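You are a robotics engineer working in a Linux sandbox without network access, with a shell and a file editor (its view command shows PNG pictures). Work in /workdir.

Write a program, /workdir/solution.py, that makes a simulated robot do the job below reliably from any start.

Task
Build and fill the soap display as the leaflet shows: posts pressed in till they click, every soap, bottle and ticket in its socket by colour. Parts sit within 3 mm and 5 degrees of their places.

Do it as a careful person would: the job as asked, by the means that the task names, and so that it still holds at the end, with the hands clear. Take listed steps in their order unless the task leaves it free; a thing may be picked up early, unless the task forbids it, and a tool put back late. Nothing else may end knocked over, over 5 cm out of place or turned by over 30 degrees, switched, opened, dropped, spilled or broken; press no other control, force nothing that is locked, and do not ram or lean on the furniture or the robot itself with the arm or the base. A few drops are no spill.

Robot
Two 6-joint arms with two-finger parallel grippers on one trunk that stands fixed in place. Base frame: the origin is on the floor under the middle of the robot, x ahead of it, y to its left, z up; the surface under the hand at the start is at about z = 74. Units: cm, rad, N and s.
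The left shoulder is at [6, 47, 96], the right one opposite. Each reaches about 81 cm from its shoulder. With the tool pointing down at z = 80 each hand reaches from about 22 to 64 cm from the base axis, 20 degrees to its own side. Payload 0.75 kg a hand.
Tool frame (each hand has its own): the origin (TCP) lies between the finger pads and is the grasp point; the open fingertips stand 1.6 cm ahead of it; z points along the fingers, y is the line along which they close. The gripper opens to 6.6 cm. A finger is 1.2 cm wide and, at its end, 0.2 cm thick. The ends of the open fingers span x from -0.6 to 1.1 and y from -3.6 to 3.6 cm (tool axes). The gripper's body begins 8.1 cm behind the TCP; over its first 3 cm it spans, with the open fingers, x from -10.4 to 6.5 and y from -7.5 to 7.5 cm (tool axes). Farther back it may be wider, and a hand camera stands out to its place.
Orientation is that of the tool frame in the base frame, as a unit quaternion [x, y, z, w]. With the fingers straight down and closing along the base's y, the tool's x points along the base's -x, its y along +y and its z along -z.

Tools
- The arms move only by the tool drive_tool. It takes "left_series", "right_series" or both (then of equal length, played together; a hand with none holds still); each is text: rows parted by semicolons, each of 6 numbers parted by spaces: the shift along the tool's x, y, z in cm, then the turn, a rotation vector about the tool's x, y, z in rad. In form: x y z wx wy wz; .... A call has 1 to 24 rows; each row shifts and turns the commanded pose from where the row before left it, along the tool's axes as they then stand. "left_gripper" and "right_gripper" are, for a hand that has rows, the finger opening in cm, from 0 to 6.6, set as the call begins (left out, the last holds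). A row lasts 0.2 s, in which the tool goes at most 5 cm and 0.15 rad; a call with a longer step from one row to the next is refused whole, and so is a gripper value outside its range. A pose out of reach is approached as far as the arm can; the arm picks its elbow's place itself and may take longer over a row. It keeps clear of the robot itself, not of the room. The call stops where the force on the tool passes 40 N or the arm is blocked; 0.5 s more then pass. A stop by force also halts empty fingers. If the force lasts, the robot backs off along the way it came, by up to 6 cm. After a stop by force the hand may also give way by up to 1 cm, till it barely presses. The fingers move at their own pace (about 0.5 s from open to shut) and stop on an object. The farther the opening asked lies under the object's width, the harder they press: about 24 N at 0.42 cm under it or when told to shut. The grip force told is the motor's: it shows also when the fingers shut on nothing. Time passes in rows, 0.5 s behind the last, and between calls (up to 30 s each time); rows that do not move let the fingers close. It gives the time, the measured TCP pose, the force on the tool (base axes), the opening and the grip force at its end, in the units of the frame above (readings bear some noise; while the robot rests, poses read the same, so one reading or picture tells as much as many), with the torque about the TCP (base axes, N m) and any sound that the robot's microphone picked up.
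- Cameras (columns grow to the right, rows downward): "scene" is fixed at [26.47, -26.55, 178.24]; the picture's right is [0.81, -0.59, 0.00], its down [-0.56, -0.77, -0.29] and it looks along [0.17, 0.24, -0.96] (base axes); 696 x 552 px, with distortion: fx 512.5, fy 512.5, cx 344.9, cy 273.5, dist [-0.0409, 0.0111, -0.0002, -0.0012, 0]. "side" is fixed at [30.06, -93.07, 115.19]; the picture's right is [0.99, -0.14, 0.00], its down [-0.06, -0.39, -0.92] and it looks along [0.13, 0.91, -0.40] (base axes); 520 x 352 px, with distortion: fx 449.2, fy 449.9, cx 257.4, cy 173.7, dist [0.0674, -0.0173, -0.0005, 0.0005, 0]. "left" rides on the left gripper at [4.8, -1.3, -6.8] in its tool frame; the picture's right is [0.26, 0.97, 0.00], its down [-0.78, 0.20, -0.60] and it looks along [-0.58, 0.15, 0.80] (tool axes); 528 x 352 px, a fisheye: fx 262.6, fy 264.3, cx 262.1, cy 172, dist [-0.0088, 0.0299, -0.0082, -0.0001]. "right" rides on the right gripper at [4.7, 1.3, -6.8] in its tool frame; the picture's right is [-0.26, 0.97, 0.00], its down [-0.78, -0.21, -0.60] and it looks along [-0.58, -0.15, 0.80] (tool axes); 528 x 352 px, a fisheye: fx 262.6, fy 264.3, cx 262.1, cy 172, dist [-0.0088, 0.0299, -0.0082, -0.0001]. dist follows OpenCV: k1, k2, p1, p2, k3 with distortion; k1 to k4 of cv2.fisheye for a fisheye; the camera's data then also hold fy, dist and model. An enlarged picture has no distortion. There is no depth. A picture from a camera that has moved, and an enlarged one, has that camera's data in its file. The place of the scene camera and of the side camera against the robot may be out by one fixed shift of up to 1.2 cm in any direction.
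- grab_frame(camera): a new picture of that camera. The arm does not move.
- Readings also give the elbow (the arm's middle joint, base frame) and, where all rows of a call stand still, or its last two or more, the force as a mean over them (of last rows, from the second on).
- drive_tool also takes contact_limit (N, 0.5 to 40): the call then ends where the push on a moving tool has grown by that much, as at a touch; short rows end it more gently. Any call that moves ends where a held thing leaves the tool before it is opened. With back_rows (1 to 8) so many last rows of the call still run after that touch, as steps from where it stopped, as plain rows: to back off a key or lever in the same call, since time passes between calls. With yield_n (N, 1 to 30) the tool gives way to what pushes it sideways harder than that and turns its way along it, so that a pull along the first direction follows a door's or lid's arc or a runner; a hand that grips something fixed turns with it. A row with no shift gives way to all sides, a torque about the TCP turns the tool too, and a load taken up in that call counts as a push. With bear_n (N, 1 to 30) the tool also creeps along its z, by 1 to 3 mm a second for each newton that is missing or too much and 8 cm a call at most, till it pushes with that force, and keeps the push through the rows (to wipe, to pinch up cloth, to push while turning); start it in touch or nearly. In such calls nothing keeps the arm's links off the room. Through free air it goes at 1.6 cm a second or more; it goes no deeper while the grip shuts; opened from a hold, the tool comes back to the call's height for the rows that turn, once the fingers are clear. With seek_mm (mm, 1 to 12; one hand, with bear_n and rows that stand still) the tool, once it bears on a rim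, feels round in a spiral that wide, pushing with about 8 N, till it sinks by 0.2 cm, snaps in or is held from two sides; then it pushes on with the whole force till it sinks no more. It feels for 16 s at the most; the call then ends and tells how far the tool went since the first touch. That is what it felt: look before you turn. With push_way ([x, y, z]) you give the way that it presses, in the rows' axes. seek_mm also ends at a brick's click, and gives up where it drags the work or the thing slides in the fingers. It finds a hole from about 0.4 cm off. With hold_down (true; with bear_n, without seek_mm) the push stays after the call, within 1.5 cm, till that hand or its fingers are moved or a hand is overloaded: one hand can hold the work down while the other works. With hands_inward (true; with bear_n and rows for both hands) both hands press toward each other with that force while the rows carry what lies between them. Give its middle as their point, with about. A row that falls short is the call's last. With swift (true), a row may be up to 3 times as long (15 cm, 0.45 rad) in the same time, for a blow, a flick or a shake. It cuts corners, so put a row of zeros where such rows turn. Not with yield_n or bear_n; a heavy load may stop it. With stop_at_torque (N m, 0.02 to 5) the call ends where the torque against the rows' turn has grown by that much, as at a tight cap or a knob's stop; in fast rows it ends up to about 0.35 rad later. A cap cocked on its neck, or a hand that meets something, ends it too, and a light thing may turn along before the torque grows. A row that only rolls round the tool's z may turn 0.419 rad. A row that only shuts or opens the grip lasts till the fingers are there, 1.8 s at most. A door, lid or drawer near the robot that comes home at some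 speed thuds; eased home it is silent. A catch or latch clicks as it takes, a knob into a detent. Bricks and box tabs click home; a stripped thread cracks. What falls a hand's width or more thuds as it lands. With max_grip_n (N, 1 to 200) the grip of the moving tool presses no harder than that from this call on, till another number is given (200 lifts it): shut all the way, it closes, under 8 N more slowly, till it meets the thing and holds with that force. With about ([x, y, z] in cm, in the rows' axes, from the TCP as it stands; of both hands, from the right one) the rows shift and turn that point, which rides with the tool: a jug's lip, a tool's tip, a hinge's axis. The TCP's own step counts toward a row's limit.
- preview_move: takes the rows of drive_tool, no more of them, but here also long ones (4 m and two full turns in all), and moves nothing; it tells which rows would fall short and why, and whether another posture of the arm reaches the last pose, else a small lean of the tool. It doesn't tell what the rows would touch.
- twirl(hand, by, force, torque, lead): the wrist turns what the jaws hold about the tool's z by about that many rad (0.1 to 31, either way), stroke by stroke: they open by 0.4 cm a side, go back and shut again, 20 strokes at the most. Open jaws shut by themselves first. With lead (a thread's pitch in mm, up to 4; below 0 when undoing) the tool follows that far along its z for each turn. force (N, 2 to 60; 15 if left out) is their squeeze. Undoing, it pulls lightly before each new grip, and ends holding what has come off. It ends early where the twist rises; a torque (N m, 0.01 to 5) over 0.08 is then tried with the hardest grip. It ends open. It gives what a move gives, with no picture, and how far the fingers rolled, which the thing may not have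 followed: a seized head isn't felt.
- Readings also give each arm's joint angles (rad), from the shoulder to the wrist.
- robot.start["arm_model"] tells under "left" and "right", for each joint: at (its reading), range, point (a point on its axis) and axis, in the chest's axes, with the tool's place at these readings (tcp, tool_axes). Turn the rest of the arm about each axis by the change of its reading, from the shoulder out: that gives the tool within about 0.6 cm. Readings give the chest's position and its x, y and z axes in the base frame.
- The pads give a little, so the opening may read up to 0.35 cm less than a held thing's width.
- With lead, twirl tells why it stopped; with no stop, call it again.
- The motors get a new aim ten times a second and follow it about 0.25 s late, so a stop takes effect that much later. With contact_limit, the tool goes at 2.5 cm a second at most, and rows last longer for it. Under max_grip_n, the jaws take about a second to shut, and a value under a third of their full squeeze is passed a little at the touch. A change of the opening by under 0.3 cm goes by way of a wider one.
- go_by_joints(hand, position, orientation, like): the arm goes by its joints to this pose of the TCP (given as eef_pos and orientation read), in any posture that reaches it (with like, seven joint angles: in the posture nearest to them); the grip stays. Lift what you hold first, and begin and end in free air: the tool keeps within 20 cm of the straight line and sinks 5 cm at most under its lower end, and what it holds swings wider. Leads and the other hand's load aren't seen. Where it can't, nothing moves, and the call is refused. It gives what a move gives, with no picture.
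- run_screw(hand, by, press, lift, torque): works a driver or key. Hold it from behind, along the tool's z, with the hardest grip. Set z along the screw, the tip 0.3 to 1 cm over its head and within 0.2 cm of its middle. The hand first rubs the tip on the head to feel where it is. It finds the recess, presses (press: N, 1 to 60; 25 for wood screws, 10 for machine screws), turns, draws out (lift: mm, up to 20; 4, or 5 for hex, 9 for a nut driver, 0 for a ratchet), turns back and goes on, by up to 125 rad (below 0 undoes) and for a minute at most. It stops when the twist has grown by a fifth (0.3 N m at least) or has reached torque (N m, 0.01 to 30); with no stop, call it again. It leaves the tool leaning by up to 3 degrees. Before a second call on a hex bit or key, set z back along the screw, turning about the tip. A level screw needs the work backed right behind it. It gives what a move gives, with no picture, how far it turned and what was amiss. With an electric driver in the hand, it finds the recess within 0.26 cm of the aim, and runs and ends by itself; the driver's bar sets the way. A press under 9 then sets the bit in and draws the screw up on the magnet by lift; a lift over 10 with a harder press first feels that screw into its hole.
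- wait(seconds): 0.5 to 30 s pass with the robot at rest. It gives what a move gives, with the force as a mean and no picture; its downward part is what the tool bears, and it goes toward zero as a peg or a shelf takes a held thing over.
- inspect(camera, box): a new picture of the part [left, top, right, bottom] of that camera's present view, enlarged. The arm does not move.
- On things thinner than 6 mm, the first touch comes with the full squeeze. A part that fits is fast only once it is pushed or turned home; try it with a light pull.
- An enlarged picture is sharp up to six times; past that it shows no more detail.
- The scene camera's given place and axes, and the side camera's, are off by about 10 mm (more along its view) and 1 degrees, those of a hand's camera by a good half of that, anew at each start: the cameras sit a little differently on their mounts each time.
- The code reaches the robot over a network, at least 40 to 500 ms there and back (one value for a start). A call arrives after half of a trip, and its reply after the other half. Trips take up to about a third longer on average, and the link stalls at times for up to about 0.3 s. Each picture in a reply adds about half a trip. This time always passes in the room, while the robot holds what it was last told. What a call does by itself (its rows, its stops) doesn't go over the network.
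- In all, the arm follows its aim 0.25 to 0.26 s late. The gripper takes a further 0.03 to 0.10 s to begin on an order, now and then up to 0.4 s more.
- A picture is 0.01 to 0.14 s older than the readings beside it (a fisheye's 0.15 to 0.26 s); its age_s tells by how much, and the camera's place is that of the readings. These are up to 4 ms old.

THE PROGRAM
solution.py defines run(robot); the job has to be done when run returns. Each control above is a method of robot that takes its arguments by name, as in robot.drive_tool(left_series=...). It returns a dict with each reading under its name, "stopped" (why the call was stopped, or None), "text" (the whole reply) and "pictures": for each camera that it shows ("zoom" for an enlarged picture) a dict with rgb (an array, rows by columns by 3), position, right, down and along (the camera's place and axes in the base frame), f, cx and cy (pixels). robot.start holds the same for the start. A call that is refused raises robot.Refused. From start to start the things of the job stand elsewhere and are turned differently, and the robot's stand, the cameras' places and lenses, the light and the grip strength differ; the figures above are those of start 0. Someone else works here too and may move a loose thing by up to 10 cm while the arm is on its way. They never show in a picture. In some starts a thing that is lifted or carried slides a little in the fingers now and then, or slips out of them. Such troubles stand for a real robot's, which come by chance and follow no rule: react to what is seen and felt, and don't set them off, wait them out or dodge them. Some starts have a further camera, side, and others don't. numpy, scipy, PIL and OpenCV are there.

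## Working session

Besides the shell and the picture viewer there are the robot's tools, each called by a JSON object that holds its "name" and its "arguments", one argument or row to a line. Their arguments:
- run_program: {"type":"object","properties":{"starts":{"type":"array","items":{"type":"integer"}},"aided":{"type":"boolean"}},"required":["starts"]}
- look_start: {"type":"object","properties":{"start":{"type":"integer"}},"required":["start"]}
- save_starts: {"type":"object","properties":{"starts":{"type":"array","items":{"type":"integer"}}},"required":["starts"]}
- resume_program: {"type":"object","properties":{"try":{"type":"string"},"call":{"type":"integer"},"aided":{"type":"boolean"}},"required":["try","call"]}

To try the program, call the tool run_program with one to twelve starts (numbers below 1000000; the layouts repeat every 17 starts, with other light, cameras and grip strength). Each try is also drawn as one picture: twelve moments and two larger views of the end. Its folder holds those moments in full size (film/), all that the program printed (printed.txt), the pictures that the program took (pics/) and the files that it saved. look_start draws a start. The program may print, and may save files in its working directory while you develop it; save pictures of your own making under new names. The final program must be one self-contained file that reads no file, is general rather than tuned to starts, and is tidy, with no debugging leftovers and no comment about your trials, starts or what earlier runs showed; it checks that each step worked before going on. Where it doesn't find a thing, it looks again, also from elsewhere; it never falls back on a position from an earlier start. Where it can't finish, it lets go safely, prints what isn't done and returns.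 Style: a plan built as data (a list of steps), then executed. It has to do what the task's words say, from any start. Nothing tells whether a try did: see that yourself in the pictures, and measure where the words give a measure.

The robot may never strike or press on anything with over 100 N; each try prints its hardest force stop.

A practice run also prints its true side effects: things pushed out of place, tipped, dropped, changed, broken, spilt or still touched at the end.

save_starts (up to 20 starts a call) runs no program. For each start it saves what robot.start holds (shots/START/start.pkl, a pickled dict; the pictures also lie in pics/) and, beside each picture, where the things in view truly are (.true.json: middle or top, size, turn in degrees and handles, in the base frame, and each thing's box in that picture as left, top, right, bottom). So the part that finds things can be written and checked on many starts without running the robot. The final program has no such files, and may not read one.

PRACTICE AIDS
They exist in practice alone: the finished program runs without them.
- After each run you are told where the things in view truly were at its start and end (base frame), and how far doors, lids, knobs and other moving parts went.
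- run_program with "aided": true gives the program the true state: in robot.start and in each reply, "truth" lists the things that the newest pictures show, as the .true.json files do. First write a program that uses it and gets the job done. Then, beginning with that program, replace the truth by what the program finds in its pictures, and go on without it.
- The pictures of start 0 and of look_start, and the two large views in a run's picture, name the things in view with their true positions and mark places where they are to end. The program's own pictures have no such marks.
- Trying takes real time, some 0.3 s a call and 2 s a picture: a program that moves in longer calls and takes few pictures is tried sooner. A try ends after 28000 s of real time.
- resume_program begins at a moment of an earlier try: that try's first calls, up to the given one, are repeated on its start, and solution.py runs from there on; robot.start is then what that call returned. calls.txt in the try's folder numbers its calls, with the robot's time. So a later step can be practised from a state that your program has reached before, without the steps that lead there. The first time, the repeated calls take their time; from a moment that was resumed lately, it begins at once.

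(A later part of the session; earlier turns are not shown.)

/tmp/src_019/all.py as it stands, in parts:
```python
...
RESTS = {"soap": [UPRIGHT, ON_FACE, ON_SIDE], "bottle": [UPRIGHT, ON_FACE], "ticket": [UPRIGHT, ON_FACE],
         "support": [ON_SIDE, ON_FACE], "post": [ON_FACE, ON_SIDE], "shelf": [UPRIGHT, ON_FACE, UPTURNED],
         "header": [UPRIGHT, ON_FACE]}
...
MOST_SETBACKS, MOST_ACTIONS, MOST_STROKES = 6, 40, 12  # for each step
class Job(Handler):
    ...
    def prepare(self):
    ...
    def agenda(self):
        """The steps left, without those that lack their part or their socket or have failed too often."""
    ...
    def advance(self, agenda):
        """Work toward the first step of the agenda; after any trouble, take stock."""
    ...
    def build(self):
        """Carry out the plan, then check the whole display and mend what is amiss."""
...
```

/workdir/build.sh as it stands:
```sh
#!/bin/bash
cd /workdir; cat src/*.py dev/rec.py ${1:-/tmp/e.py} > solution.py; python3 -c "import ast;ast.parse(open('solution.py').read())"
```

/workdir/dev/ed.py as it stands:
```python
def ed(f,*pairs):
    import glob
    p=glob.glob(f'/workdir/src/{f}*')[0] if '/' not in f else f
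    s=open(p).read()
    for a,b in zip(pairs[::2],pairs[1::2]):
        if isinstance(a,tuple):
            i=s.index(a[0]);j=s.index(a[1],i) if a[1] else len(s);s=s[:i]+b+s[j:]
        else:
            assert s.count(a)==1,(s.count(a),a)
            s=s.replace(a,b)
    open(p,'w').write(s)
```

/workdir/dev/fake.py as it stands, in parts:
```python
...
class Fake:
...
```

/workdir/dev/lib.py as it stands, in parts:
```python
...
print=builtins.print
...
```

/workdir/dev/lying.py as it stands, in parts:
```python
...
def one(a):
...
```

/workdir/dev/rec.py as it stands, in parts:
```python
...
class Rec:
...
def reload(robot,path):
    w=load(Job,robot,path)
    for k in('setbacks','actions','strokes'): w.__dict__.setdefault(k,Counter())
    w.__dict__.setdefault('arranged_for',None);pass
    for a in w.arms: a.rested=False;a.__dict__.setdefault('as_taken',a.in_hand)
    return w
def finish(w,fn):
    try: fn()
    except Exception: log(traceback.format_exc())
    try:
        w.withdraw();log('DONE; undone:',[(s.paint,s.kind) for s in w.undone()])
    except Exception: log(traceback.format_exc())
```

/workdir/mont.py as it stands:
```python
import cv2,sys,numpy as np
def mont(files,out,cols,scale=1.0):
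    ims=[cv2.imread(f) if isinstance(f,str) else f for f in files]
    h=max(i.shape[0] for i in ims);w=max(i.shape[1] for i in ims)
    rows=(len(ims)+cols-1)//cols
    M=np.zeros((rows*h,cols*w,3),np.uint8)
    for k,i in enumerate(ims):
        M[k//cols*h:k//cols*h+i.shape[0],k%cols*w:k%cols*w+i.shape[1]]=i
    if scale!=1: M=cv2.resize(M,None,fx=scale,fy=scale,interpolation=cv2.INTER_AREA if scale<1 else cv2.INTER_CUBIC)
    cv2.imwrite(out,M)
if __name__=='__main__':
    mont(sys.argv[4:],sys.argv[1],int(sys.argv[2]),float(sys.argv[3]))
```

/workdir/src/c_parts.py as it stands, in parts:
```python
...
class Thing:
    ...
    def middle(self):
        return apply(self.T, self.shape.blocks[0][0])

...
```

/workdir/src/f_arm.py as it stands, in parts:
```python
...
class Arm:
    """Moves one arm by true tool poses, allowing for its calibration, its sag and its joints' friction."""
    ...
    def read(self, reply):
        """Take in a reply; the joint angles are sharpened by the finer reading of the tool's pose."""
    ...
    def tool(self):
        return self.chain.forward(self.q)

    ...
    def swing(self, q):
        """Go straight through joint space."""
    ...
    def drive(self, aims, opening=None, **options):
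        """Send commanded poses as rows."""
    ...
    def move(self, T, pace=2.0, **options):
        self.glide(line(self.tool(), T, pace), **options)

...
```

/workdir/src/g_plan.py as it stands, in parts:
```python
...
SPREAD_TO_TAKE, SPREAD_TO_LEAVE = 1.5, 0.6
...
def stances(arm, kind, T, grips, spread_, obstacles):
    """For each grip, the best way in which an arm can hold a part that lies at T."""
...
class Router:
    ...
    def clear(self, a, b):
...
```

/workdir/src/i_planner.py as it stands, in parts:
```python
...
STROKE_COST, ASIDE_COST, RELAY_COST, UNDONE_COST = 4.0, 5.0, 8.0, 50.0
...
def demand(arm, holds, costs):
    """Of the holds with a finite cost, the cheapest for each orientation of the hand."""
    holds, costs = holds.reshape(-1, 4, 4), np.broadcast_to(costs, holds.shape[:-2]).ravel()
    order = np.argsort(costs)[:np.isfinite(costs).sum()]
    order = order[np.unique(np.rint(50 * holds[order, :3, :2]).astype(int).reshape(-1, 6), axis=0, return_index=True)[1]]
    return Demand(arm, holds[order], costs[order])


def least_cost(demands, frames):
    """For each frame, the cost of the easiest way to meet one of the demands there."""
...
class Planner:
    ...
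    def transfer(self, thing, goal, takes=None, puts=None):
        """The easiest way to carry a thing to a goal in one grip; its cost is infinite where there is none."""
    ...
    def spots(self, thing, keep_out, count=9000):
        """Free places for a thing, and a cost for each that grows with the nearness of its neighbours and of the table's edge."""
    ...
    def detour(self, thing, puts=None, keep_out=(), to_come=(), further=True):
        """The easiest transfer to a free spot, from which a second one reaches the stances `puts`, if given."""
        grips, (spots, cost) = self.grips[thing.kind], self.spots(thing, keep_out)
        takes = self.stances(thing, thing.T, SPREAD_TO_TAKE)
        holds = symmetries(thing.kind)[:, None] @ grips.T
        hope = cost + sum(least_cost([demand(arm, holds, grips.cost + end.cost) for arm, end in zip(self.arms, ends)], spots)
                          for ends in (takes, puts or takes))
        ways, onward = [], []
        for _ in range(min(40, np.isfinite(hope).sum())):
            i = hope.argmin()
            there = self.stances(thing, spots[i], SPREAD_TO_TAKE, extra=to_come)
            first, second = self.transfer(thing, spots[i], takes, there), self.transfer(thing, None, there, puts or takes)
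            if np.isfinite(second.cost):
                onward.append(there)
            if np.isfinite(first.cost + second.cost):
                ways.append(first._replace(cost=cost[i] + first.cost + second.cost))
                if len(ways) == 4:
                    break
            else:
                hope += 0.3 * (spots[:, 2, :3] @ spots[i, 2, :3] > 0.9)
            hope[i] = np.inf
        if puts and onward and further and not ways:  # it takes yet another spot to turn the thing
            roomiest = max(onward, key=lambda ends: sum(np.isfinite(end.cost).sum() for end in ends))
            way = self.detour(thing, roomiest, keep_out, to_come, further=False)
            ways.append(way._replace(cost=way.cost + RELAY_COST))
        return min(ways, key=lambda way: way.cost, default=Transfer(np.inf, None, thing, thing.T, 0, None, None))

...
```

View /workdir/v/a.png

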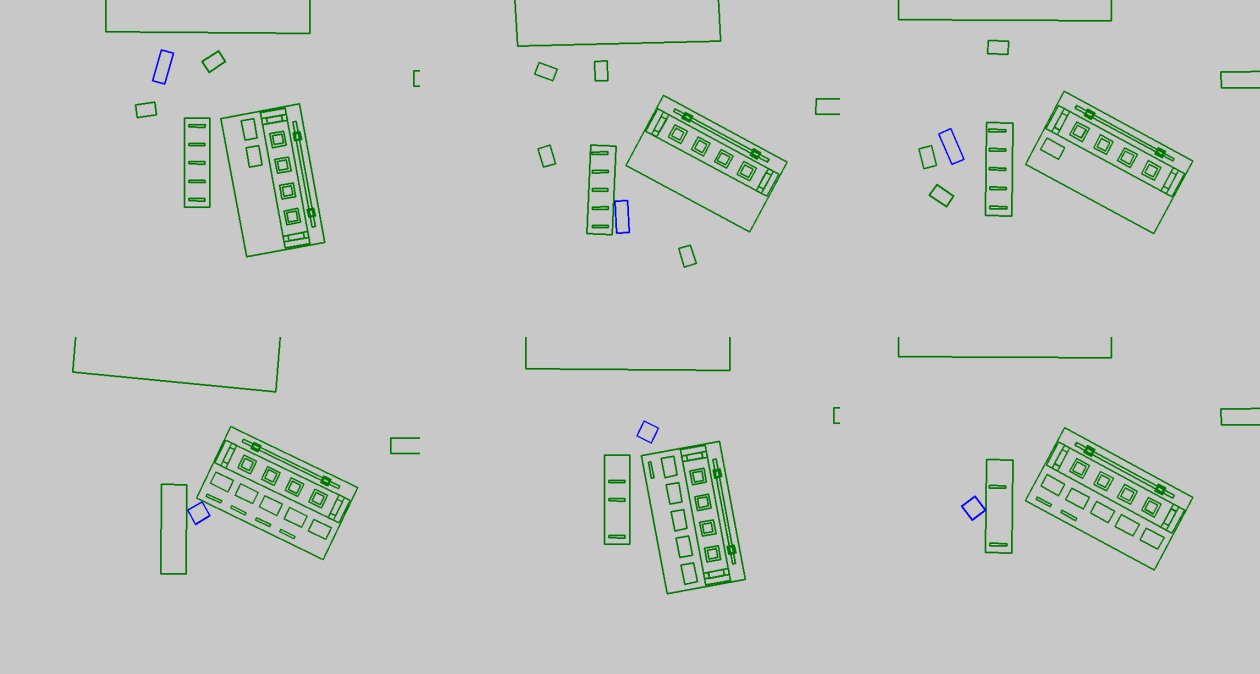

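```bash
cd /workdir && python3 - <<'E'
exec(open('dev/ed.py').read())
ed('i_',('        hope = cost + sum(least_cost','        return min(ways, key=lambda way: way.cost, default'),'''        to_it, from_it = (least_cost([demand(arm, holds, grips.cost + end.cost) for arm, end in zip(self.arms, ends)], spots)
                          for ends in (takes, puts or takes))
        hope, ways, onward = cost + to_it + from_it, [], []

        def way_by(spot):
            there = self.stances(thing, spots[spot], SPREAD_TO_TAKE, extra=to_come)
            first, second = self.transfer(thing, spots[spot], takes, there), self.transfer(thing, None, there, puts or takes)
            if np.isfinite(second.cost):
                onward.append(there)
            return first._replace(cost=cost[spot] + first.cost + second.cost)

        for _ in range(min(40, np.isfinite(hope).sum())):
            i = hope.argmin()
            hope[i], way = np.inf, way_by(i)
            if np.isfinite(way.cost):
                ways.append(way)
                if len(ways) == 4:
                    break
            else:
                hope += 0.3 * (spots[:, 2, :3] @ spots[i, 2, :3] > 0.9)
        if puts and further and not ways:  # it takes yet another spot to turn the thing
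            unusual = spots[:, 2, :3] @ RESTS[thing.kind][0][2] < 0.9
            ways = [way_by(i) for i in np.argsort(cost + from_it + 99 * unusual)[:5]]
            if onward:
                roomiest = max(onward, key=lambda ends: sum(np.isfinite(end.cost).sum() for end in ends))
                way = self.detour(thing, roomiest, keep_out, to_come, further=False)
                ways.append(way._replace(cost=way.cost + RELAY_COST))
''')
E
cat > /tmp/t.py <<'E'
__name__='x';exec(open('/workdir/dev/lying.py').read())
for a in [('020_start205','soap',0),('020_start208','soap',5)]: print(one(a))
E
python3 /tmp/t.py
cat > dev/drops.py <<'E'
CAP=4500;MOST_SETBACKS=4
def run(robot):
    w=Job(Rec(robot));rng=np.random.default_rng(int(abs(robot.start['left_eef_pos'][0]*1e4+robot.start['right_eef_pos'][1]*100)))
    inject(w,rng)
    def go():
        w.prepare();save(w,'cal');w.build()
    finish(w,go)
def inject(w,rng):
    left={'support':rng.random()<.4,'shelf':rng.random()<.3,'post':rng.random()<.4,'header':rng.random()<.25,'bottle':1,'soap':1,'ticket':2}
    chance={'support':.6,'shelf':1,'post':.5,'header':1,'bottle':.5,'soap':.5,'ticket':.6}
    place=Job.place;swing=Arm.swing;drive=Arm.drive;doom={}
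    def release(a):
        doom.clear();log('INJECT',a.held,a.held.middle().round(1),'up',a.held.T[:3,2].round(1));t,a.held=a.held,None
        a.grip(a.opening+1.);t.T=a.tool()@a.in_hand;a.held=t;a.grip(0)
    def my_place(s,move):
        k=move.thing.kind
        if left[k] and rng.random()<chance[k] and not getattr(move.thing,'dropped',0):
            left[k]-=1;move.thing.dropped=1;doom[move.arm]=rng.choice([1,2,9])
        return place(s,move)
    def my_swing(a,q):
        if a.held and a in doom:
            doom[a]=9;swing(a,a.q+(q-a.q)*min(1,rng.uniform(0.05,.9)/max(.6,np.abs(q-a.q).max())));release(a)
        swing(a,q)
    def my_drive(a,*x,**k):
        drive(a,*x,**k)
        if a.held and a in doom:
            doom[a]-=1
            if not doom[a]: release(a)
    Job.place=my_place;Arm.swing=my_swing;Arm.drive=my_drive
E
./build.sh dev/drops.py
cat > /tmp/t.py <<'E'
exec(open('/workdir/dev/lib.py').read());exec(open('/workdir/dev/fake.py').read());exec(open('/workdir/dev/drops.py').read())
def log(*a): print(*[str(x)[:60] for x in a])
def save(*a): pass
class REC: n=0
w=reload(None,'/workdir/runs/020_start194/state_688.pkl');F=Fake(w,'020_start194',705)
Job.sight=lambda *a:None;g=Arm.grip
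def grip(a,o,**k): g(a,o or (0 if a.held else a.opening-1.55))
Arm.grip=grip;Job.recover=lambda *a:None
inject(w,np.random.default_rng(2))
for i in range(4): w.advance(w.agenda())
E
python3 /tmp/t.py 2>&1 | grep -v "hover\|behind" | head -30 | cut -c1-170
```

```text
0(66,20,2 r2) 16 6 2
5(35,12,2 r2) FAIL g1
=== carry purple soap None left arm 1.047230102397653 pad [ 0.  -0.4  4.4] dir [ 0.  -0.6 -0.8]
  shut [ 0.01 -0.01  0.  ] 3.95 4.0
no route left arm 2.5 [ 0.477  0.455  1.897  0.634  1.269 -2.472] [ 0.457  0.446  2.016 -0.979  0.862  2.165]
  gauge 0.09333333333333334 pad [ 0.   -0.45  4.4 ] turn [0. 0. 0.] off [ 0.01  0.    2.4   0.   -0.    0.  ] 3.95
   sink -0.15 0.06 1.57 0| -0.33 0.14 0.69 0| -0.27 0.10 -0.11 0| -0.11 0.02 -0.85 0| -0.06 -0.01 -1.61 0| 
=== carry pink soap None left arm 10.405001036726297 pad [0.  0.3 2.8] dir [-0.  -0.6  0.8]
  shut [ 0.01 -0.    0.01] 3.95 4.0
  gauge 0.11864406779661017 pad [0.   0.29 2.79] turn [0. 0. 0.] off [-0.    2.4  -0.01  0.   -0.   -0.  ] 3.95
   sink 0.07 -0.05 1.80 0| 0.08 -0.04 1.18 0| 0.08 -0.04 0.56 0| 0.09 -0.05 -0.07 0| 0.10 -0.05 -0.69 0| 0.10 -0.05 -1.32 0| 
=== carry pink soap (-11.2, -2.9, -1.2) left arm 0.00032796671275645353 pad [0.  0.  4.4] dir [ 0.   0.9 -0.3]
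  look right arm 500 hidden 0.0 dist 47.38292769301899 [ 0.2  0.8 -0.5]
  shut [ 0.   -0.01  0.  ] 3.95 4.0
INJECT pink soap [29.5 17.  83.4] up [ 0.3 -0.9  0. ]
  while placing: the pink soap has slipped out of the fingers
Taking stock, as the pink soap has slipped out of the fingers.
=== carry yellow soap (-5.6, -2.9, -1.2) left arm 1.116990240538592 pad [-0.  -0.4  5. ] dir [ 0.   0.3 -0.9]
  shut [0.01 0.   0.  ] 3.95 4.0
  measure [array([0.01, 1.  ]), array([0., 0.])] ties [17, 25] [ 0.162  0.339 -0.011] sd [0.12 0.13 0.09]
  gauge 0.008264462809917356 pad [-0.   -0.45  5.  ] turn [0. 0. 0.] off [ 0.36  0.01  3.85  0.   -0.    0.01] 3.95
   sink -0.03 0.06 0.78 0| 0.12 -0.13 0.33 0| 0.14 -0.19 -0.09 0| 0.10 -0.13 -0.47 0| 0.10 -0.12 -0.91 0| 0.08 -0.10 -1.36 0| 
  measure [array([0., 0.]), array([0., 0.])] ties [7, 31] [ 0.038  0.089 -0.01 ] sd [0.18 0.15 0.08]
  gauge 0.0 pad [-0.   -0.45  5.  ] turn [0. 0. 0.] off [ 0.17 -0.07 -1.71 -0.    0.    0.01] 3.95
  measure [array([0.02, 2.  ]), array([0., 0.])] ties [16, 32] [-0.055  0.212  0.006] sd [0.12 0.12 0.08]
  gauge 0.01652892561983471 pad [-0.   -0.45  5.  ] turn [0. 0. 0.] off [ 0.46  0.49  3.21  0.01 -0.01  0.  ] 3.95
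   sink -0.03 0.06 0.78 0| 0.12 -0.13 0.34 0| 0.14 -0.19 -0.09 0| 0.09 -0.13 -0.47 0| 0.10 -0.11 -0.90 0| 0.07 -0.10 -1.35 0| 
  measure [array([0., 0.]), array([0., 0.])] ties [5, 32] [-0.242 -0.204 -0.024] sd [0.16 0.14 0.08]
  gauge 0.0 pad [-0.   -0.45  5.  ] turn [0. 0. 0.] off [-0.09  0.02 -1.54  0.    0.    0.02] 3.95
  measure [array([0.01, 1.  ]), array([0., 0.])] ties [20, 32] [ 0.073  0.158 -0.008] sd [0.12 0.13 0.09]
  gauge 0.008333333333333333 pad [-0.   -0.45  5.  ] turn [0. 0. 0.] off [ 0.4   0.19  3.24  0.01 -0.01  0.03] 3.95
   sink -0.04 0.06 0.77 0| 0.11 -0.13 0.32 0| 0.14 -0.19 -0.10 0| 0.09 -0.13 -0.49 0| 0.09 -0.11 -0.94 0| 0.07 -0.09 -1.39 0| 
```

{"name": "run_program", "arguments": {
  "starts": [216,217,218,219,220,221,222,223,224,225,226,228],
  "aided": true
}}

```text
start 216: the program ran to its end; ended at 1930 s after 1387 calls; force stops 0; side effects: none; picture: runs/021_start216/film.png
truly, at the start (base frame, cm): display base middle [47.4, 4.5, 75.1], turned 91.0 degrees; shelf support middle [34.7, -31.8, 74.6], turned 98.0 degrees; shelf support middle [42.4, -31.0, 74.6], turned 86.0 degrees; bottle shelf middle [31.2, 0.0, 74.9], turned -88.0 degrees; header board middle [58.0, -28.0, 77.9], turned -90.0 degrees; pink soap box middle [61.1, 4.9, 77.3], turned 150.0 degrees; pink price ticket middle [36.7, 22.5, 76.1], turned -90.0 degrees; yellow soap box middle [57.1, 27.8, 77.3], turned -138.0 degrees; yellow price ticket middle [48.1, 22.5, 76.1], turned -90.0 degrees; green soap box middle [60.6, 15.8, 77.3], turned -97.0 degrees; green price ticket middle [40.5, 22.5, 76.1], turned -90.0 degrees; blue soap box middle [35.3, 33.5, 77.3], turned 95.0 degrees; blue price ticket middle [32.9, 22.5, 76.1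], turned -90.0 degrees; purple soap box middle [43.3, 33.3, 77.3], turned 36.0 degrees; purple price ticket middle [44.3, 22.5, 76.1], turned -90.0 degrees; orange hand wash bottle middle [46.9, 39.3, 78.6], turned 97.0 degrees
truly, at the end (base frame, cm): display base middle [41.8, 10.0, 75.1], turned 177.0 degrees; shelf support middle [29.4, 8.1, 78.9], turned 177.0 degrees; shelf support middle [54.0, 6.7, 78.9], turned 177.0 degrees; bottle shelf middle [41.8, 7.3, 82.6], turned -3.0 degrees; header board middle [52.6, -30.9, 74.3], turned -84.0 degrees; pink soap box middle [53.2, 12.3, 78.3], turned -4.0 degrees; pink price ticket middle [53.4, 16.1, 76.7], turned 177.0 degrees; yellow soap box middle [47.6, 12.5, 78.3], turned 177.0 degrees; yellow price ticket middle [47.8, 16.4, 76.7], turned -3.0 degrees; green soap box middle [42.1, 12.9, 78.3], turned 177.0 degrees; green price ticket middle [42.2, 16.7, 76.7], turned -3.0 degrees; blue soap box middle [36.4, 13.2, 78.3], turned -3.0 degrees; blue price ticket middle [36.6, 17.0, 76.7], turned 177.0 degrees; purple soap box middle [30.8, 13.5, 78.3], turned -3.0 degrees; purple price ticket middle [31.1, 17.3, 76.7], turned -3.0 degrees; orange hand wash bottle middle [49.9, 6.8, 86.9], turned 96.0 degrees

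start 217: the program ran to its end; ended at 3132 s after 2300 calls; force stops 0; side effects: soap header is still touched; picture: runs/021_start217/film.png
truly, at the start (base frame, cm): display base middle [54.8, 0.5, 75.1], turned 85.0 degrees; shelf support middle [38.5, -36.9, 74.6], turned 112.0 degrees; shelf support middle [51.9, -34.2, 74.6], turned 113.0 degrees; bottle shelf middle [36.7, 0.8, 74.9], turned 95.0 degrees; header board middle [63.0, -28.0, 77.9], turned -90.0 degrees; pink soap box middle [66.0, 21.0, 77.3], turned -34.0 degrees; pink price ticket middle [41.7, 22.5, 76.1], turned -90.0 degrees; yellow soap box middle [37.5, 32.9, 77.3], turned 5.0 degrees; yellow price ticket middle [53.1, 22.5, 76.1], turned -90.0 degrees; green soap box middle [62.9, 27.1, 77.3], turned -142.0 degrees; green price ticket middle [45.5, 22.5, 76.1], turned -90.0 degrees; blue soap box middle [45.5, 30.5, 77.3], turned -51.0 degrees; blue price ticket middle [37.9, 22.5, 76.1], turned -90.0 degrees; purple soap box middle [54.8, 27.3, 77.3], turned -1.0 degrees; purple price ticket middle [49.3, 22.5, 76.1], turned -90.0 degrees; orange hand wash bottle middle [61.8, 40.0, 78.6], turned 69.0 degrees
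truly, at the end (base frame, cm): display base middle [46.2, 6.8, 75.1], turned 177.0 degrees; shelf support middle [58.4, 3.6, 78.9], turned 177.0 degrees; shelf support middle [33.9, 4.8, 78.9], turned -3.0 degrees; bottle shelf middle [46.1, 4.2, 82.6], turned 177.0 degrees; header board middle [46.1, 0.0, 103.4], turned 177.0 degrees; pink soap box middle [66.0, 21.0, 77.3], turned -34.0 degrees; pink price ticket middle [41.7, 22.5, 76.1], turned -90.0 degrees; yellow soap box middle [37.5, 32.9, 77.3], turned 5.0 degrees; yellow price ticket middle [53.1, 22.5, 76.1], turned -90.0 degrees; green soap box middle [62.9, 27.1, 77.3], turned -142.0 degrees; green price ticket middle [45.5, 22.5, 76.1], turned -90.0 degrees; blue soap box middle [45.5, 30.5, 77.3], turned -51.0 degrees; blue price ticket middle [37.9, 22.5, 76.1], turned -90.0 degrees; purple soap box middle [54.8, 27.3, 77.3], turned -1.0 degrees; purple price ticket middle [49.3, 22.5, 76.1], turned -90.0 degrees; orange hand wash bottle middle [61.8, 40.0, 78.6], turned 69.0 degrees

start 218: the program ran to its end; ended at 2164 s after 1288 calls; force stops 0; side effects: none; picture: runs/021_start218/film.png
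truly, at the start (base frame, cm): display base middle [48.7, -3.8, 75.1], turned -91.0 degrees; shelf support middle [34.1, -42.8, 74.6], turned 130.0 degrees; shelf support middle [52.0, -38.3, 74.6], turned 84.0 degrees; bottle shelf middle [32.2, -4.1, 74.9], turned -88.0 degrees; header board middle [58.0, -33.0, 77.9], turned -90.0 degrees; pink soap box middle [57.2, 24.5, 77.3], turned -78.0 degrees; pink price ticket middle [36.7, 17.5, 76.1], turned -90.0 degrees; yellow soap box middle [59.4, 17.9, 77.3], turned 56.0 degrees; yellow price ticket middle [48.1, 17.5, 76.1], turned -90.0 degrees; green soap box middle [48.8, 25.9, 77.3], turned -139.0 degrees; green price ticket middle [40.5, 17.5, 76.1], turned -90.0 degrees; blue soap box middle [40.3, 29.3, 77.3], turned -124.0 degrees; blue price ticket middle [32.9, 17.5, 76.1], turned -90.0 degrees; purple soap box middle [53.2, 17.7, 77.3], turned 41.0 degrees; purple price ticket middle [44.3, 17.5, 76.1], turned -90.0 degrees; orange hand wash bottle middle [50.8, 33.3, 78.6], turned -3.0 degrees
truly, at the end (base frame, cm): display base middle [44.2, -3.8, 75.1], turned -111.0 degrees; shelf support middle [42.3, -16.2, 78.9], turned 69.0 degrees; shelf support middle [51.0, 6.8, 78.9], turned 69.0 degrees; bottle shelf middle [46.7, -4.7, 82.6], turned 69.0 degrees; header board middle [50.3, -6.2, 99.0], turned -111.0 degrees; pink soap box middle [45.5, 7.6, 78.3], turned -111.0 degrees; pink price ticket middle [42.0, 9.0, 76.7], turned 69.0 degrees; yellow soap box middle [43.5, 2.4, 78.3], turned 69.0 degrees; yellow price ticket middle [40.0, 3.7, 76.7], turned -111.0 degrees; green soap box middle [41.5, -2.8, 78.3], turned -110.0 degrees; green price ticket middle [38.0, -1.4, 76.7],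 turned -111.0 degrees; blue soap box middle [39.5, -8.1, 78.3], turned -111.0 degrees; blue price ticket middle [36.0, -6.7, 76.7], turned -111.0 degrees; purple soap box middle [37.5, -13.3, 78.3], turned 69.0 degrees; purple price ticket middle [34.0, -12.0, 76.7], turned -111.0 degrees; orange hand wash bottle middle [49.6, 2.9, 86.9], turned 65.0 degrees

start 219: the program ran to its end; ended at 1974 s after 1482 calls; force stops 0; side effects: none; picture: runs/021_start219/film.png
truly, at the start (base frame, cm): display base middle [56.5, -7.4, 75.1], turned -81.0 degrees; shelf support middle [37.8, -44.5, 74.6], turned 86.0 degrees; shelf support middle [51.6, -42.6, 74.6], turned 95.0 degrees; bottle shelf middle [37.6, -10.6, 74.9], turned -75.0 degrees; header board middle [63.0, -38.0, 77.9], turned -90.0 degrees; pink soap box middle [49.9, 24.9, 77.3], turned 72.0 degrees; pink price ticket middle [41.7, 12.5, 76.1], turned -90.0 degrees; yellow soap box middle [39.2, 24.1, 77.3], turned 88.0 degrees; yellow price ticket middle [53.1, 12.5, 76.1], turned -90.0 degrees; green soap box middle [68.1, 23.8, 77.3], turned -137.0 degrees; green price ticket middle [45.5, 12.5, 76.1], turned -90.0 degrees; blue soap box middle [63.6, 11.5, 77.3], turned 12.0 degrees; blue price ticket middle [37.9, 12.5, 76.1], turned -90.0 degrees; purple soap box middle [61.3, 18.8, 77.3], turned -144.0 degrees; purple price ticket middle [49.3, 12.5, 76.1], turned -90.0 degrees; orange hand wash bottle middle [55.7, 25.4, 78.6], turned 84.0 degrees
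truly, at the end (base frame, cm): display base middle [45.2, -3.2, 75.1], turned -173.0 degrees; shelf support middle [33.3, -7.3, 78.9], turned 7.0 degrees; shelf support middle [57.6, -4.2, 78.9], turned 7.0 degrees; bottle shelf middle [45.4, -5.7, 82.6], turned 7.0 degrees; header board middle [45.8, -9.8, 99.0], turned -173.0 degrees; pink soap box middle [56.0, 1.0, 78.3], turned -173.0 degrees; pink price ticket middle [55.5, 4.9, 76.7], turned -173.0 degrees; yellow soap box middle [50.4, 0.3, 78.3], turned -173.0 degrees; yellow price ticket middle [49.9, 4.1, 76.7], turned 7.0 degrees; green soap box middle [44.9, -0.4, 78.3], turned -173.0 degrees; green price ticket middle [44.3, 3.4, 76.7], turned -173.0 degrees; blue soap box middle [39.3, -1.1, 78.3], turned 7.0 degrees; blue price ticket middle [38.8, 2.7, 76.7], turned -173.0 degrees; purple soap box middle [33.7, -1.8, 78.3], turned -173.0 degrees; purple price ticket middle [33.2, 2.0, 76.7], turned -173.0 degrees; orange hand wash bottle middle [37.4, -6.8, 86.9], turned 151.0 degrees

start 220: the program ran to its end; ended at 2216 s after 1356 calls; force stops 0; side effects: none; picture: runs/021_start220/film.png
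truly, at the start (base frame, cm): display base middle [44.3, -9.3, 75.1], turned -93.0 degrees; shelf support middle [30.6, -43.2, 74.6], turned 94.0 degrees; shelf support middle [43.3, -44.4, 74.6], turned 116.0 degrees; bottle shelf middle [28.8, -5.3, 74.9], turned -84.0 degrees; header board middle [53.0, -38.0, 77.9], turned -90.0 degrees; pink soap box middle [37.1, 30.9, 77.3], turned 40.0 degrees; pink price ticket middle [31.7, 12.5, 76.1], turned -90.0 degrees; yellow soap box middle [49.9, 9.4, 77.3], turned 178.0 degrees; yellow price ticket middle [43.1, 12.5, 76.1], turned -90.0 degrees; green soap box middle [54.6, 16.7, 77.3], turned 87.0 degrees; green price ticket middle [35.5, 12.5, 76.1], turned -90.0 degrees; blue soap box middle [55.5, 31.7, 77.3], turned -15.0 degrees; blue price ticket middle [27.9, 12.5, 76.1], turned -90.0 degrees; purple soap box middle [37.3, 21.7, 77.3], turned 1.0 degrees; purple price ticket middle [39.3, 12.5, 76.1], turned -90.0 degrees; orange hand wash bottle middle [46.4, 24.6, 78.6], turned 80.0 degrees
truly, at the end (base frame, cm): display base middle [41.8, -1.5, 75.1], turned -166.0 degrees; shelf support middle [54.3, -1.2, 78.9], turned 14.0 degrees; shelf support middle [30.5, -7.0, 78.9], turned 14.0 degrees; bottle shelf middle [42.4, -4.0, 82.6], turned -166.0 degrees; header board middle [43.2, -8.0, 99.0], turned -166.0 degrees; pink soap box middle [52.0, 3.9, 78.3], turned 14.0 degrees; pink price ticket middle [51.2, 7.6, 76.7], turned -166.0 degrees; yellow soap box middle [46.5, 2.6, 78.3], turned 14.0 degrees; yellow price ticket middle [45.7, 6.3, 76.7], turned -167.0 degrees; green soap box middle [41.1, 1.2, 78.3], turned 14.0 degrees; green price ticket middle [40.3, 4.9, 76.7], turned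 14.0 degrees; blue soap box middle [35.7, -0.1, 78.3], turned 14.0 degrees; blue price ticket middle [34.8, 3.6, 76.7], turned 14.0 degrees; purple soap box middle [30.3, -1.4, 78.3], turned 14.0 degrees; purple price ticket middle [29.4, 2.3, 76.7], turned -166.0 degrees; orange hand wash bottle middle [34.6, -5.9, 86.9], turned 134.0 degrees

start 221: the program ran to its end; ended at 3080 s after 1897 calls; force stops 0; side effects: soap wash on the floor; soap ticket purple is still touched; picture: runs/021_start221/film.png
truly, at the start (base frame, cm): display base middle [50.8, -6.7, 75.1], turned -87.0 degrees; shelf support middle [35.2, -40.3, 74.6], turned 117.0 degrees; shelf support middle [45.7, -45.1, 74.6], turned 84.0 degrees; bottle shelf middle [33.6, -6.9, 74.9], turned 97.0 degrees; header board middle [58.0, -38.0, 77.9], turned -90.0 degrees; pink soap box middle [43.2, 24.6, 77.3], turned -72.0 degrees; pink price ticket middle [36.7, 12.5, 76.1], turned -90.0 degrees; yellow soap box middle [33.3, 23.4, 77.3], turned 20.0 degrees; yellow price ticket middle [48.1, 12.5, 76.1], turned -90.0 degrees; green soap box middle [56.2, 20.0, 77.3], turned 130.0 degrees; green price ticket middle [40.5, 12.5, 76.1], turned -90.0 degrees; blue soap box middle [63.4, 5.3, 77.3], turned -116.0 degrees; blue price ticket middle [32.9, 12.5, 76.1], turned -90.0 degrees; purple soap box middle [49.8, 25.5, 77.3], turned 37.0 degrees; purple price ticket middle [44.3, 12.5, 76.1], turned -90.0 degrees; orange hand wash bottle middle [62.4, 27.2, 78.6], turned 4.0 degrees
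truly, at the end (base frame, cm): display base middle [48.4, -3.2, 75.1], turned -148.0 degrees; shelf support middle [60.2, 1.1, 78.9], turned 32.0 degrees; shelf support middle [39.3, -11.8, 78.9], turned 32.0 degrees; bottle shelf middle [49.7, -5.3, 82.6], turned 32.0 degrees; header board middle [51.8, -8.8, 99.0], turned -148.0 degrees; pink soap box middle [56.4, 5.1, 78.3], turned -148.0 degrees; pink price ticket middle [54.5, 8.4, 76.7], turned -148.0 degrees; yellow soap box middle [51.7, 2.2, 78.3], turned 32.0 degrees; yellow price ticket middle [49.6, 5.5, 76.7], turned -149.0 degrees; green soap box middle [46.9, -0.7, 78.3], turned 32.0 degrees; green price ticket middle [44.9, 2.5, 76.7], turned -148.0 degrees; blue soap box middle [42.2, -3.6, 78.3], turned 32.0 degrees; blue price ticket middle [40.1, -0.4, 76.7], turned 31.0 degrees; purple soap box middle [37.3, -6.5, 78.3], turned -149.0 degrees; purple price ticket middle [35.2, -3.3, 80.5], turned -148.0 degrees; orange hand wash bottle middle [42.8, -9.5, 86.9], turned 34.0 degrees

start 222: the program ran to its end; ended at 1716 s after 1308 calls; force stops 0; side effects: none; picture: runs/021_start222/film.png
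truly, at the start (base frame, cm): display base middle [52.9, -9.6, 75.1], turned -96.0 degrees; shelf support middle [35.0, -42.9, 74.6], turned 92.0 degrees; shelf support middle [55.4, -46.2, 74.6], turned 75.0 degrees; bottle shelf middle [36.0, -10.3, 74.9], turned -87.0 degrees; header board middle [63.0, -38.0, 77.9], turned -90.0 degrees; pink soap box middle [59.7, 16.3, 77.3], turned 165.0 degrees; pink price ticket middle [41.7, 12.5, 76.1], turned -90.0 degrees; yellow soap box middle [31.8, 10.5, 77.3], turned -71.0 degrees; yellow price ticket middle [53.1, 12.5, 76.1], turned -90.0 degrees; green soap box middle [66.7, 24.6, 77.3], turned -49.0 degrees; green price ticket middle [45.5, 12.5, 76.1], turned -90.0 degrees; blue soap box middle [56.3, 23.0, 77.3], turned 98.0 degrees; blue price ticket middle [37.9, 12.5, 76.1], turned -90.0 degrees; purple soap box middle [66.3, 9.1, 77.3], turned -57.0 degrees; purple price ticket middle [49.3, 12.5, 76.1], turned -90.0 degrees; orange hand wash bottle middle [51.8, 34.0, 78.6], turned 101.0 degrees
truly, at the end (base frame, cm): display base middle [45.2, -3.3, 75.1], turned -170.0 degrees; shelf support middle [33.5, -8.0, 78.9], turned 10.0 degrees; shelf support middle [57.7, -3.8, 78.9], turned 10.0 degrees; bottle shelf middle [45.6, -5.8, 82.6], turned -170.0 degrees; header board middle [46.2, -9.8, 99.0], turned -170.0 degrees; pink soap box middle [55.8, 1.4, 78.3], turned 10.0 degrees; pink price ticket middle [55.1, 5.2, 76.7], turned -170.0 degrees; yellow soap box middle [50.3, 0.5, 78.3], turned -170.0 degrees; yellow price ticket middle [58.8, 10.8, 74.2], turned 147.0 degrees; green soap box middle [44.7, -0.5, 78.3], turned -170.0 degrees; green price ticket middle [44.1, 3.3, 76.7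], turned -170.0 degrees; blue soap box middle [39.1, -1.4, 78.3], turned 10.0 degrees; blue price ticket middle [38.5, 2.3, 76.7], turned -170.0 degrees; purple soap box middle [33.7, -2.4, 78.3], turned -170.0 degrees; purple price ticket middle [33.0, 1.4, 76.7], turned -170.0 degrees; orange hand wash bottle middle [53.7, -4.5, 86.9], turned 109.0 degrees

start 223: the program ran to its end; ended at 1778 s after 1361 calls; force stops 0; side effects: none; picture: runs/021_start223/film.png
truly, at the start (base frame, cm): display base middle [52.5, 3.3, 75.1], turned -95.0 degrees; shelf support middle [35.0, -33.0, 74.6], turned 78.0 degrees; shelf support middle [52.3, -31.2, 74.6], turned 99.0 degrees; bottle shelf middle [29.7, 2.6, 74.9], turned -88.0 degrees; header board middle [58.0, -28.0, 77.9], turned -90.0 degrees; pink soap box middle [59.3, 36.5, 77.3], turned -168.0 degrees; pink price ticket middle [36.7, 22.5, 76.1], turned -90.0 degrees; yellow soap box middle [39.9, 29.8, 77.3], turned -124.0 degrees; yellow price ticket middle [48.1, 22.5, 76.1], turned -90.0 degrees; green soap box middle [55.6, 26.8, 77.3], turned 162.0 degrees; green price ticket middle [40.5, 22.5, 76.1], turned -90.0 degrees; blue soap box middle [34.1, 32.8, 77.3], turned 68.0 degrees; blue price ticket middle [32.9, 22.5, 76.1], turned -90.0 degrees; purple soap box middle [41.4, 36.2, 77.3], turned 92.0 degrees; purple price ticket middle [44.3, 22.5, 76.1], turned -90.0 degrees; orange hand wash bottle middle [51.4, 34.2, 78.6], turned 170.0 degrees
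truly, at the end (base frame, cm): display base middle [43.9, 2.6, 75.1], turned -107.0 degrees; shelf support middle [50.1, 13.6, 78.9], turned 73.0 degrees; shelf support middle [42.7, -9.9, 78.9], turned 72.0 degrees; bottle shelf middle [46.4, 1.8, 82.6], turned -108.0 degrees; header board middle [50.2, 0.6, 99.0], turned -107.0 degrees; pink soap box middle [44.6, 14.2, 78.3], turned -108.0 degrees; pink price ticket middle [40.9, 15.3, 76.7], turned 73.0 degrees; yellow soap box middle [42.9, 8.8, 78.3], turned 73.0 degrees; yellow price ticket middle [39.2, 10.0, 76.7], turned 72.0 degrees; green soap box middle [41.2, 3.5, 78.3], turned -107.0 degrees; green price ticket middle [37.6, 4.6, 76.7], turned -107.0 degrees; blue soap box middle [39.5, -1.8, 78.3], turned -108.0 degrees; blue price ticket middle [35.9, -0.7, 76.7], turned 73.0 degrees; purple soap box middle [37.8, -7.2, 78.3], turned -108.0 degrees; purple price ticket middle [34.2, -6.0, 76.7], turned -107.0 degrees; orange hand wash bottle middle [48.9, 9.4, 86.9], turned 102.0 degrees

start 224: the program ran to its end; ended at 2196 s after 1586 calls; force stops 0; side effects: soap box pink on the floor; picture: runs/021_start224/film.png
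truly, at the start (base frame, cm): display base middle [53.5, -4.0, 75.1], turned -90.0 degrees; shelf support middle [35.6, -38.8, 74.6], turned 74.0 degrees; shelf support middle [50.3, -39.7, 74.6], turned 72.0 degrees; bottle shelf middle [34.3, -2.3, 74.9], turned -91.0 degrees; header board middle [58.0, -33.0, 77.9], turned -90.0 degrees; pink soap box middle [65.2, 35.3, 77.3], turned -60.0 degrees; pink price ticket middle [36.7, 17.5, 76.1], turned -90.0 degrees; yellow soap box middle [29.3, 36.1, 77.3], turned -7.0 degrees; yellow price ticket middle [48.1, 17.5, 76.1], turned -90.0 degrees; green soap box middle [58.1, 18.6, 77.3], turned -121.0 degrees; green price ticket middle [40.5, 17.5, 76.1], turned -90.0 degrees; blue soap box middle [41.2, 9.2, 77.3], turned 83.0 degrees; blue price ticket middle [32.9, 17.5, 76.1], turned -90.0 degrees; purple soap box middle [62.6, 29.4, 77.3], turned -22.0 degrees; purple price ticket middle [44.3, 17.5, 76.1], turned -90.0 degrees; orange hand wash bottle middle [42.5, 35.4, 78.6], turned 135.0 degrees
truly, at the end (base frame, cm): display base middle [48.7, -3.7, 75.1], turned -113.0 degrees; shelf support middle [46.2, -16.0, 78.9], turned 67.0 degrees; shelf support middle [55.9, 6.6, 78.9], turned 67.0 degrees; bottle shelf middle [51.1, -4.7, 82.6], turned -113.0 degrees; header board middle [54.7, -6.4, 99.0], turned -113.0 degrees; pink soap box middle [57.2, 53.9, 1.3], turned 21.0 degrees; pink price ticket middle [46.9, 9.3, 76.7], turned 67.0 degrees; yellow soap box middle [48.3, 2.6, 78.3], turned -113.0 degrees; yellow price ticket middle [44.7, 4.1, 76.7], turned -113.0 degrees; green soap box middle [46.0, -2.6, 78.3], turned -112.0 degrees; green price ticket middle [42.5, -1.1, 76.7],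 turned -113.0 degrees; blue soap box middle [43.8, -7.6, 78.3], turned 67.0 degrees; blue price ticket middle [40.3, -6.2, 76.7], turned 67.0 degrees; purple soap box middle [41.6, -12.8, 78.3], turned -114.0 degrees; purple price ticket middle [38.1, -11.4, 76.7], turned -113.0 degrees; orange hand wash bottle middle [54.2, 2.6, 86.9], turned -120.0 degrees

start 225: the program ran to its end; ended at 1829 s after 1408 calls; force stops 0; side effects: none; picture: runs/021_start225/film.png
truly, at the start (base frame, cm): display base middle [48.4, -0.9, 75.1], turned -90.0 degrees; shelf support middle [32.6, -40.9, 74.6], turned 91.0 degrees; shelf support middle [43.7, -39.8, 74.6], turned 70.0 degrees; bottle shelf middle [34.4, -5.0, 74.9], turned -88.0 degrees; header board middle [58.0, -33.0, 77.9], turned -90.0 degrees; pink soap box middle [28.1, 13.7, 77.3], turned 106.0 degrees; pink price ticket middle [36.7, 17.5, 76.1], turned -90.0 degrees; yellow soap box middle [47.4, 28.5, 77.3], turned 17.0 degrees; yellow price ticket middle [48.1, 17.5, 76.1], turned -90.0 degrees; green soap box middle [64.9, 28.7, 77.3], turned 70.0 degrees; green price ticket middle [40.5, 17.5, 76.1], turned -90.0 degrees; blue soap box middle [65.1, 17.3, 77.3], turned -178.0 degrees; blue price ticket middle [32.9, 17.5, 76.1], turned -90.0 degrees; purple soap box middle [27.0, -0.6, 77.3], turned 17.0 degrees; purple price ticket middle [44.3, 17.5, 76.1], turned -90.0 degrees; orange hand wash bottle middle [55.6, 26.7, 78.6], turned -138.0 degrees
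truly, at the end (base frame, cm): display base middle [40.0, -8.7, 75.1], turned -119.0 degrees; shelf support middle [36.3, -20.6, 78.9], turned 61.0 degrees; shelf support middle [48.3, 0.8, 78.9], turned -119.0 degrees; bottle shelf middle [42.3, -9.8, 82.6], turned -119.0 degrees; header board middle [45.9, -11.7, 99.0], turned -119.0 degrees; pink soap box middle [43.0, 2.5, 78.3], turned -119.0 degrees; pink price ticket middle [39.7, 4.3, 76.7], turned 61.0 degrees; yellow soap box middle [40.3, -2.4, 78.3], turned 61.0 degrees; yellow price ticket middle [37.0, -0.6, 76.7], turned -119.0 degrees; green soap box middle [37.6, -7.2, 78.3], turned 61.0 degrees; green price ticket middle [34.2, -5.3, 76.7], turned -119.0 degrees; blue soap box middle [34.7, -12.0, 78.3], turned -119.0 degrees; blue price ticket middle [31.5, -10.3, 76.7], turned -119.0 degrees; purple soap box middle [32.0, -17.0, 78.3], turned -119.0 degrees; purple price ticket middle [28.7, -15.1, 76.7], turned -119.0 degrees; orange hand wash bottle middle [38.4, -16.8, 86.9], turned -75.0 degrees

start 226: the program ran to its end; ended at 1974 s after 1476 calls; force stops 0; side effects: none; picture: runs/021_start226/film.png
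truly, at the start (base frame, cm): display base middle [49.5, -3.5, 75.1], turned -90.0 degrees; shelf support middle [31.7, -38.6, 74.6], turned 111.0 degrees; shelf support middle [46.1, -37.9, 74.6], turned 73.0 degrees; bottle shelf middle [30.9, -1.0, 74.9], turned -94.0 degrees; header board middle [58.0, -33.0, 77.9], turned -90.0 degrees; pink soap box middle [51.2, 26.1, 77.3], turned 115.0 degrees; pink price ticket middle [36.7, 17.5, 76.1], turned -90.0 degrees; yellow soap box middle [30.3, 28.7, 77.3], turned -8.0 degrees; yellow price ticket middle [48.1, 17.5, 76.1], turned -90.0 degrees; green soap box middle [65.3, 3.1, 77.3], turned -133.0 degrees; green price ticket middle [40.5, 17.5, 76.1], turned -90.0 degrees; blue soap box middle [67.0, 9.7, 77.3], turned -128.0 degrees; blue price ticket middle [32.9, 17.5, 76.1], turned -90.0 degrees; purple soap box middle [45.3, 27.9, 77.3], turned -69.0 degrees; purple price ticket middle [44.3, 17.5, 76.1], turned -90.0 degrees; orange hand wash bottle middle [55.9, 37.7, 78.6], turned -90.0 degrees
truly, at the end (base frame, cm): display base middle [37.9, -5.4, 75.1], turned -111.0 degrees; shelf support middle [44.7, 5.1, 78.9], turned 69.0 degrees; shelf support middle [35.9, -17.9, 78.9], turned 69.0 degrees; bottle shelf middle [40.3, -6.4, 82.6], turned -111.0 degrees; header board middle [44.0, -7.9, 99.0], turned -111.0 degrees; pink soap box middle [39.2, 6.1, 78.3], turned 69.0 degrees; pink price ticket middle [35.6, 7.4, 76.7], turned 69.0 degrees; yellow soap box middle [37.2, 0.9, 78.3], turned 69.0 degrees; yellow price ticket middle [47.8, 24.8, 74.2], turned 48.0 degrees; green soap box middle [35.2, -4.4, 78.3], turned -111.0 degrees; green price ticket middle [31.6, -3.0, 76.7], turned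 -111.0 degrees; blue soap box middle [33.2, -9.6, 78.3], turned -111.0 degrees; blue price ticket middle [29.6, -8.3, 76.7], turned 69.0 degrees; purple soap box middle [31.2, -14.9, 78.3], turned -111.0 degrees; purple price ticket middle [27.6, -13.4, 76.7], turned -111.0 degrees; orange hand wash bottle middle [37.4, -14.0, 86.9], turned -83.0 degrees

start 228: the program ran to its end; ended at 3378 s after 2204 calls; force stops 0; side effects: soap base is still touched; picture: runs/021_start228/film.png
truly, at the start (base frame, cm): display base middle [46.6, 9.0, 75.1], turned -95.0 degrees; shelf support middle [32.9, -31.5, 74.6], turned 112.0 degrees; shelf support middle [42.6, -30.2, 74.6], turned 98.0 degrees; bottle shelf middle [28.0, 3.9, 74.9], turned -91.0 degrees; header board middle [58.0, -23.0, 77.9], turned -90.0 degrees; pink soap box middle [52.8, 42.2, 77.3], turned -20.0 degrees; pink price ticket middle [36.7, 27.5, 76.1], turned -90.0 degrees; yellow soap box middle [28.8, 47.8, 77.3], turned -19.0 degrees; yellow price ticket middle [48.1, 27.5, 76.1], turned -90.0 degrees; green soap box middle [32.9, 35.3, 77.3], turned 153.0 degrees; green price ticket middle [40.5, 27.5, 76.1], turned -90.0 degrees; blue soap box middle [65.7, 19.6, 77.3], turned -139.0 degrees; blue price ticket middle [32.9, 27.5, 76.1], turned -90.0 degrees; purple soap box middle [30.0, 21.9, 77.3], turned -60.0 degrees; purple price ticket middle [44.3, 27.5, 76.1], turned -90.0 degrees; orange hand wash bottle middle [44.2, 47.6, 78.6], turned 0.0 degrees
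truly, at the end (base frame, cm): display base middle [41.5, 8.9, 75.1], turned -90.0 degrees; shelf support middle [44.1, -3.4, 78.9], turned 90.0 degrees; shelf support middle [44.0, 21.2, 78.9], turned 90.0 degrees; bottle shelf middle [44.1, 8.9, 82.6], turned -90.0 degrees; header board middle [58.0, -23.0, 77.9], turned -90.0 degrees; pink soap box middle [52.8, 42.2, 77.3], turned -20.0 degrees; pink price ticket middle [36.7, 27.5, 76.1], turned -90.0 degrees; yellow soap box middle [28.8, 47.8, 77.3], turned -19.0 degrees; yellow price ticket middle [48.1, 27.5, 76.1], turned -90.0 degrees; green soap box middle [32.9, 35.3, 77.3], turned 153.0 degrees; green price ticket middle [40.5, 27.5, 76.1], turned -90.0 degrees; blue soap box middle [65.7, 19.6, 77.3], turned -139.0 degrees; blue price ticket middle [32.9, 27.5, 76.1], turned -90.0 degrees; purple soap box middle [59.2, 35.0, 77.3], turned -143.0 degrees; purple price ticket middle [44.3, 27.5, 76.1], turned -90.0 degrees; orange hand wash bottle middle [44.2, 47.6, 78.6], turned 0.0 degrees
```

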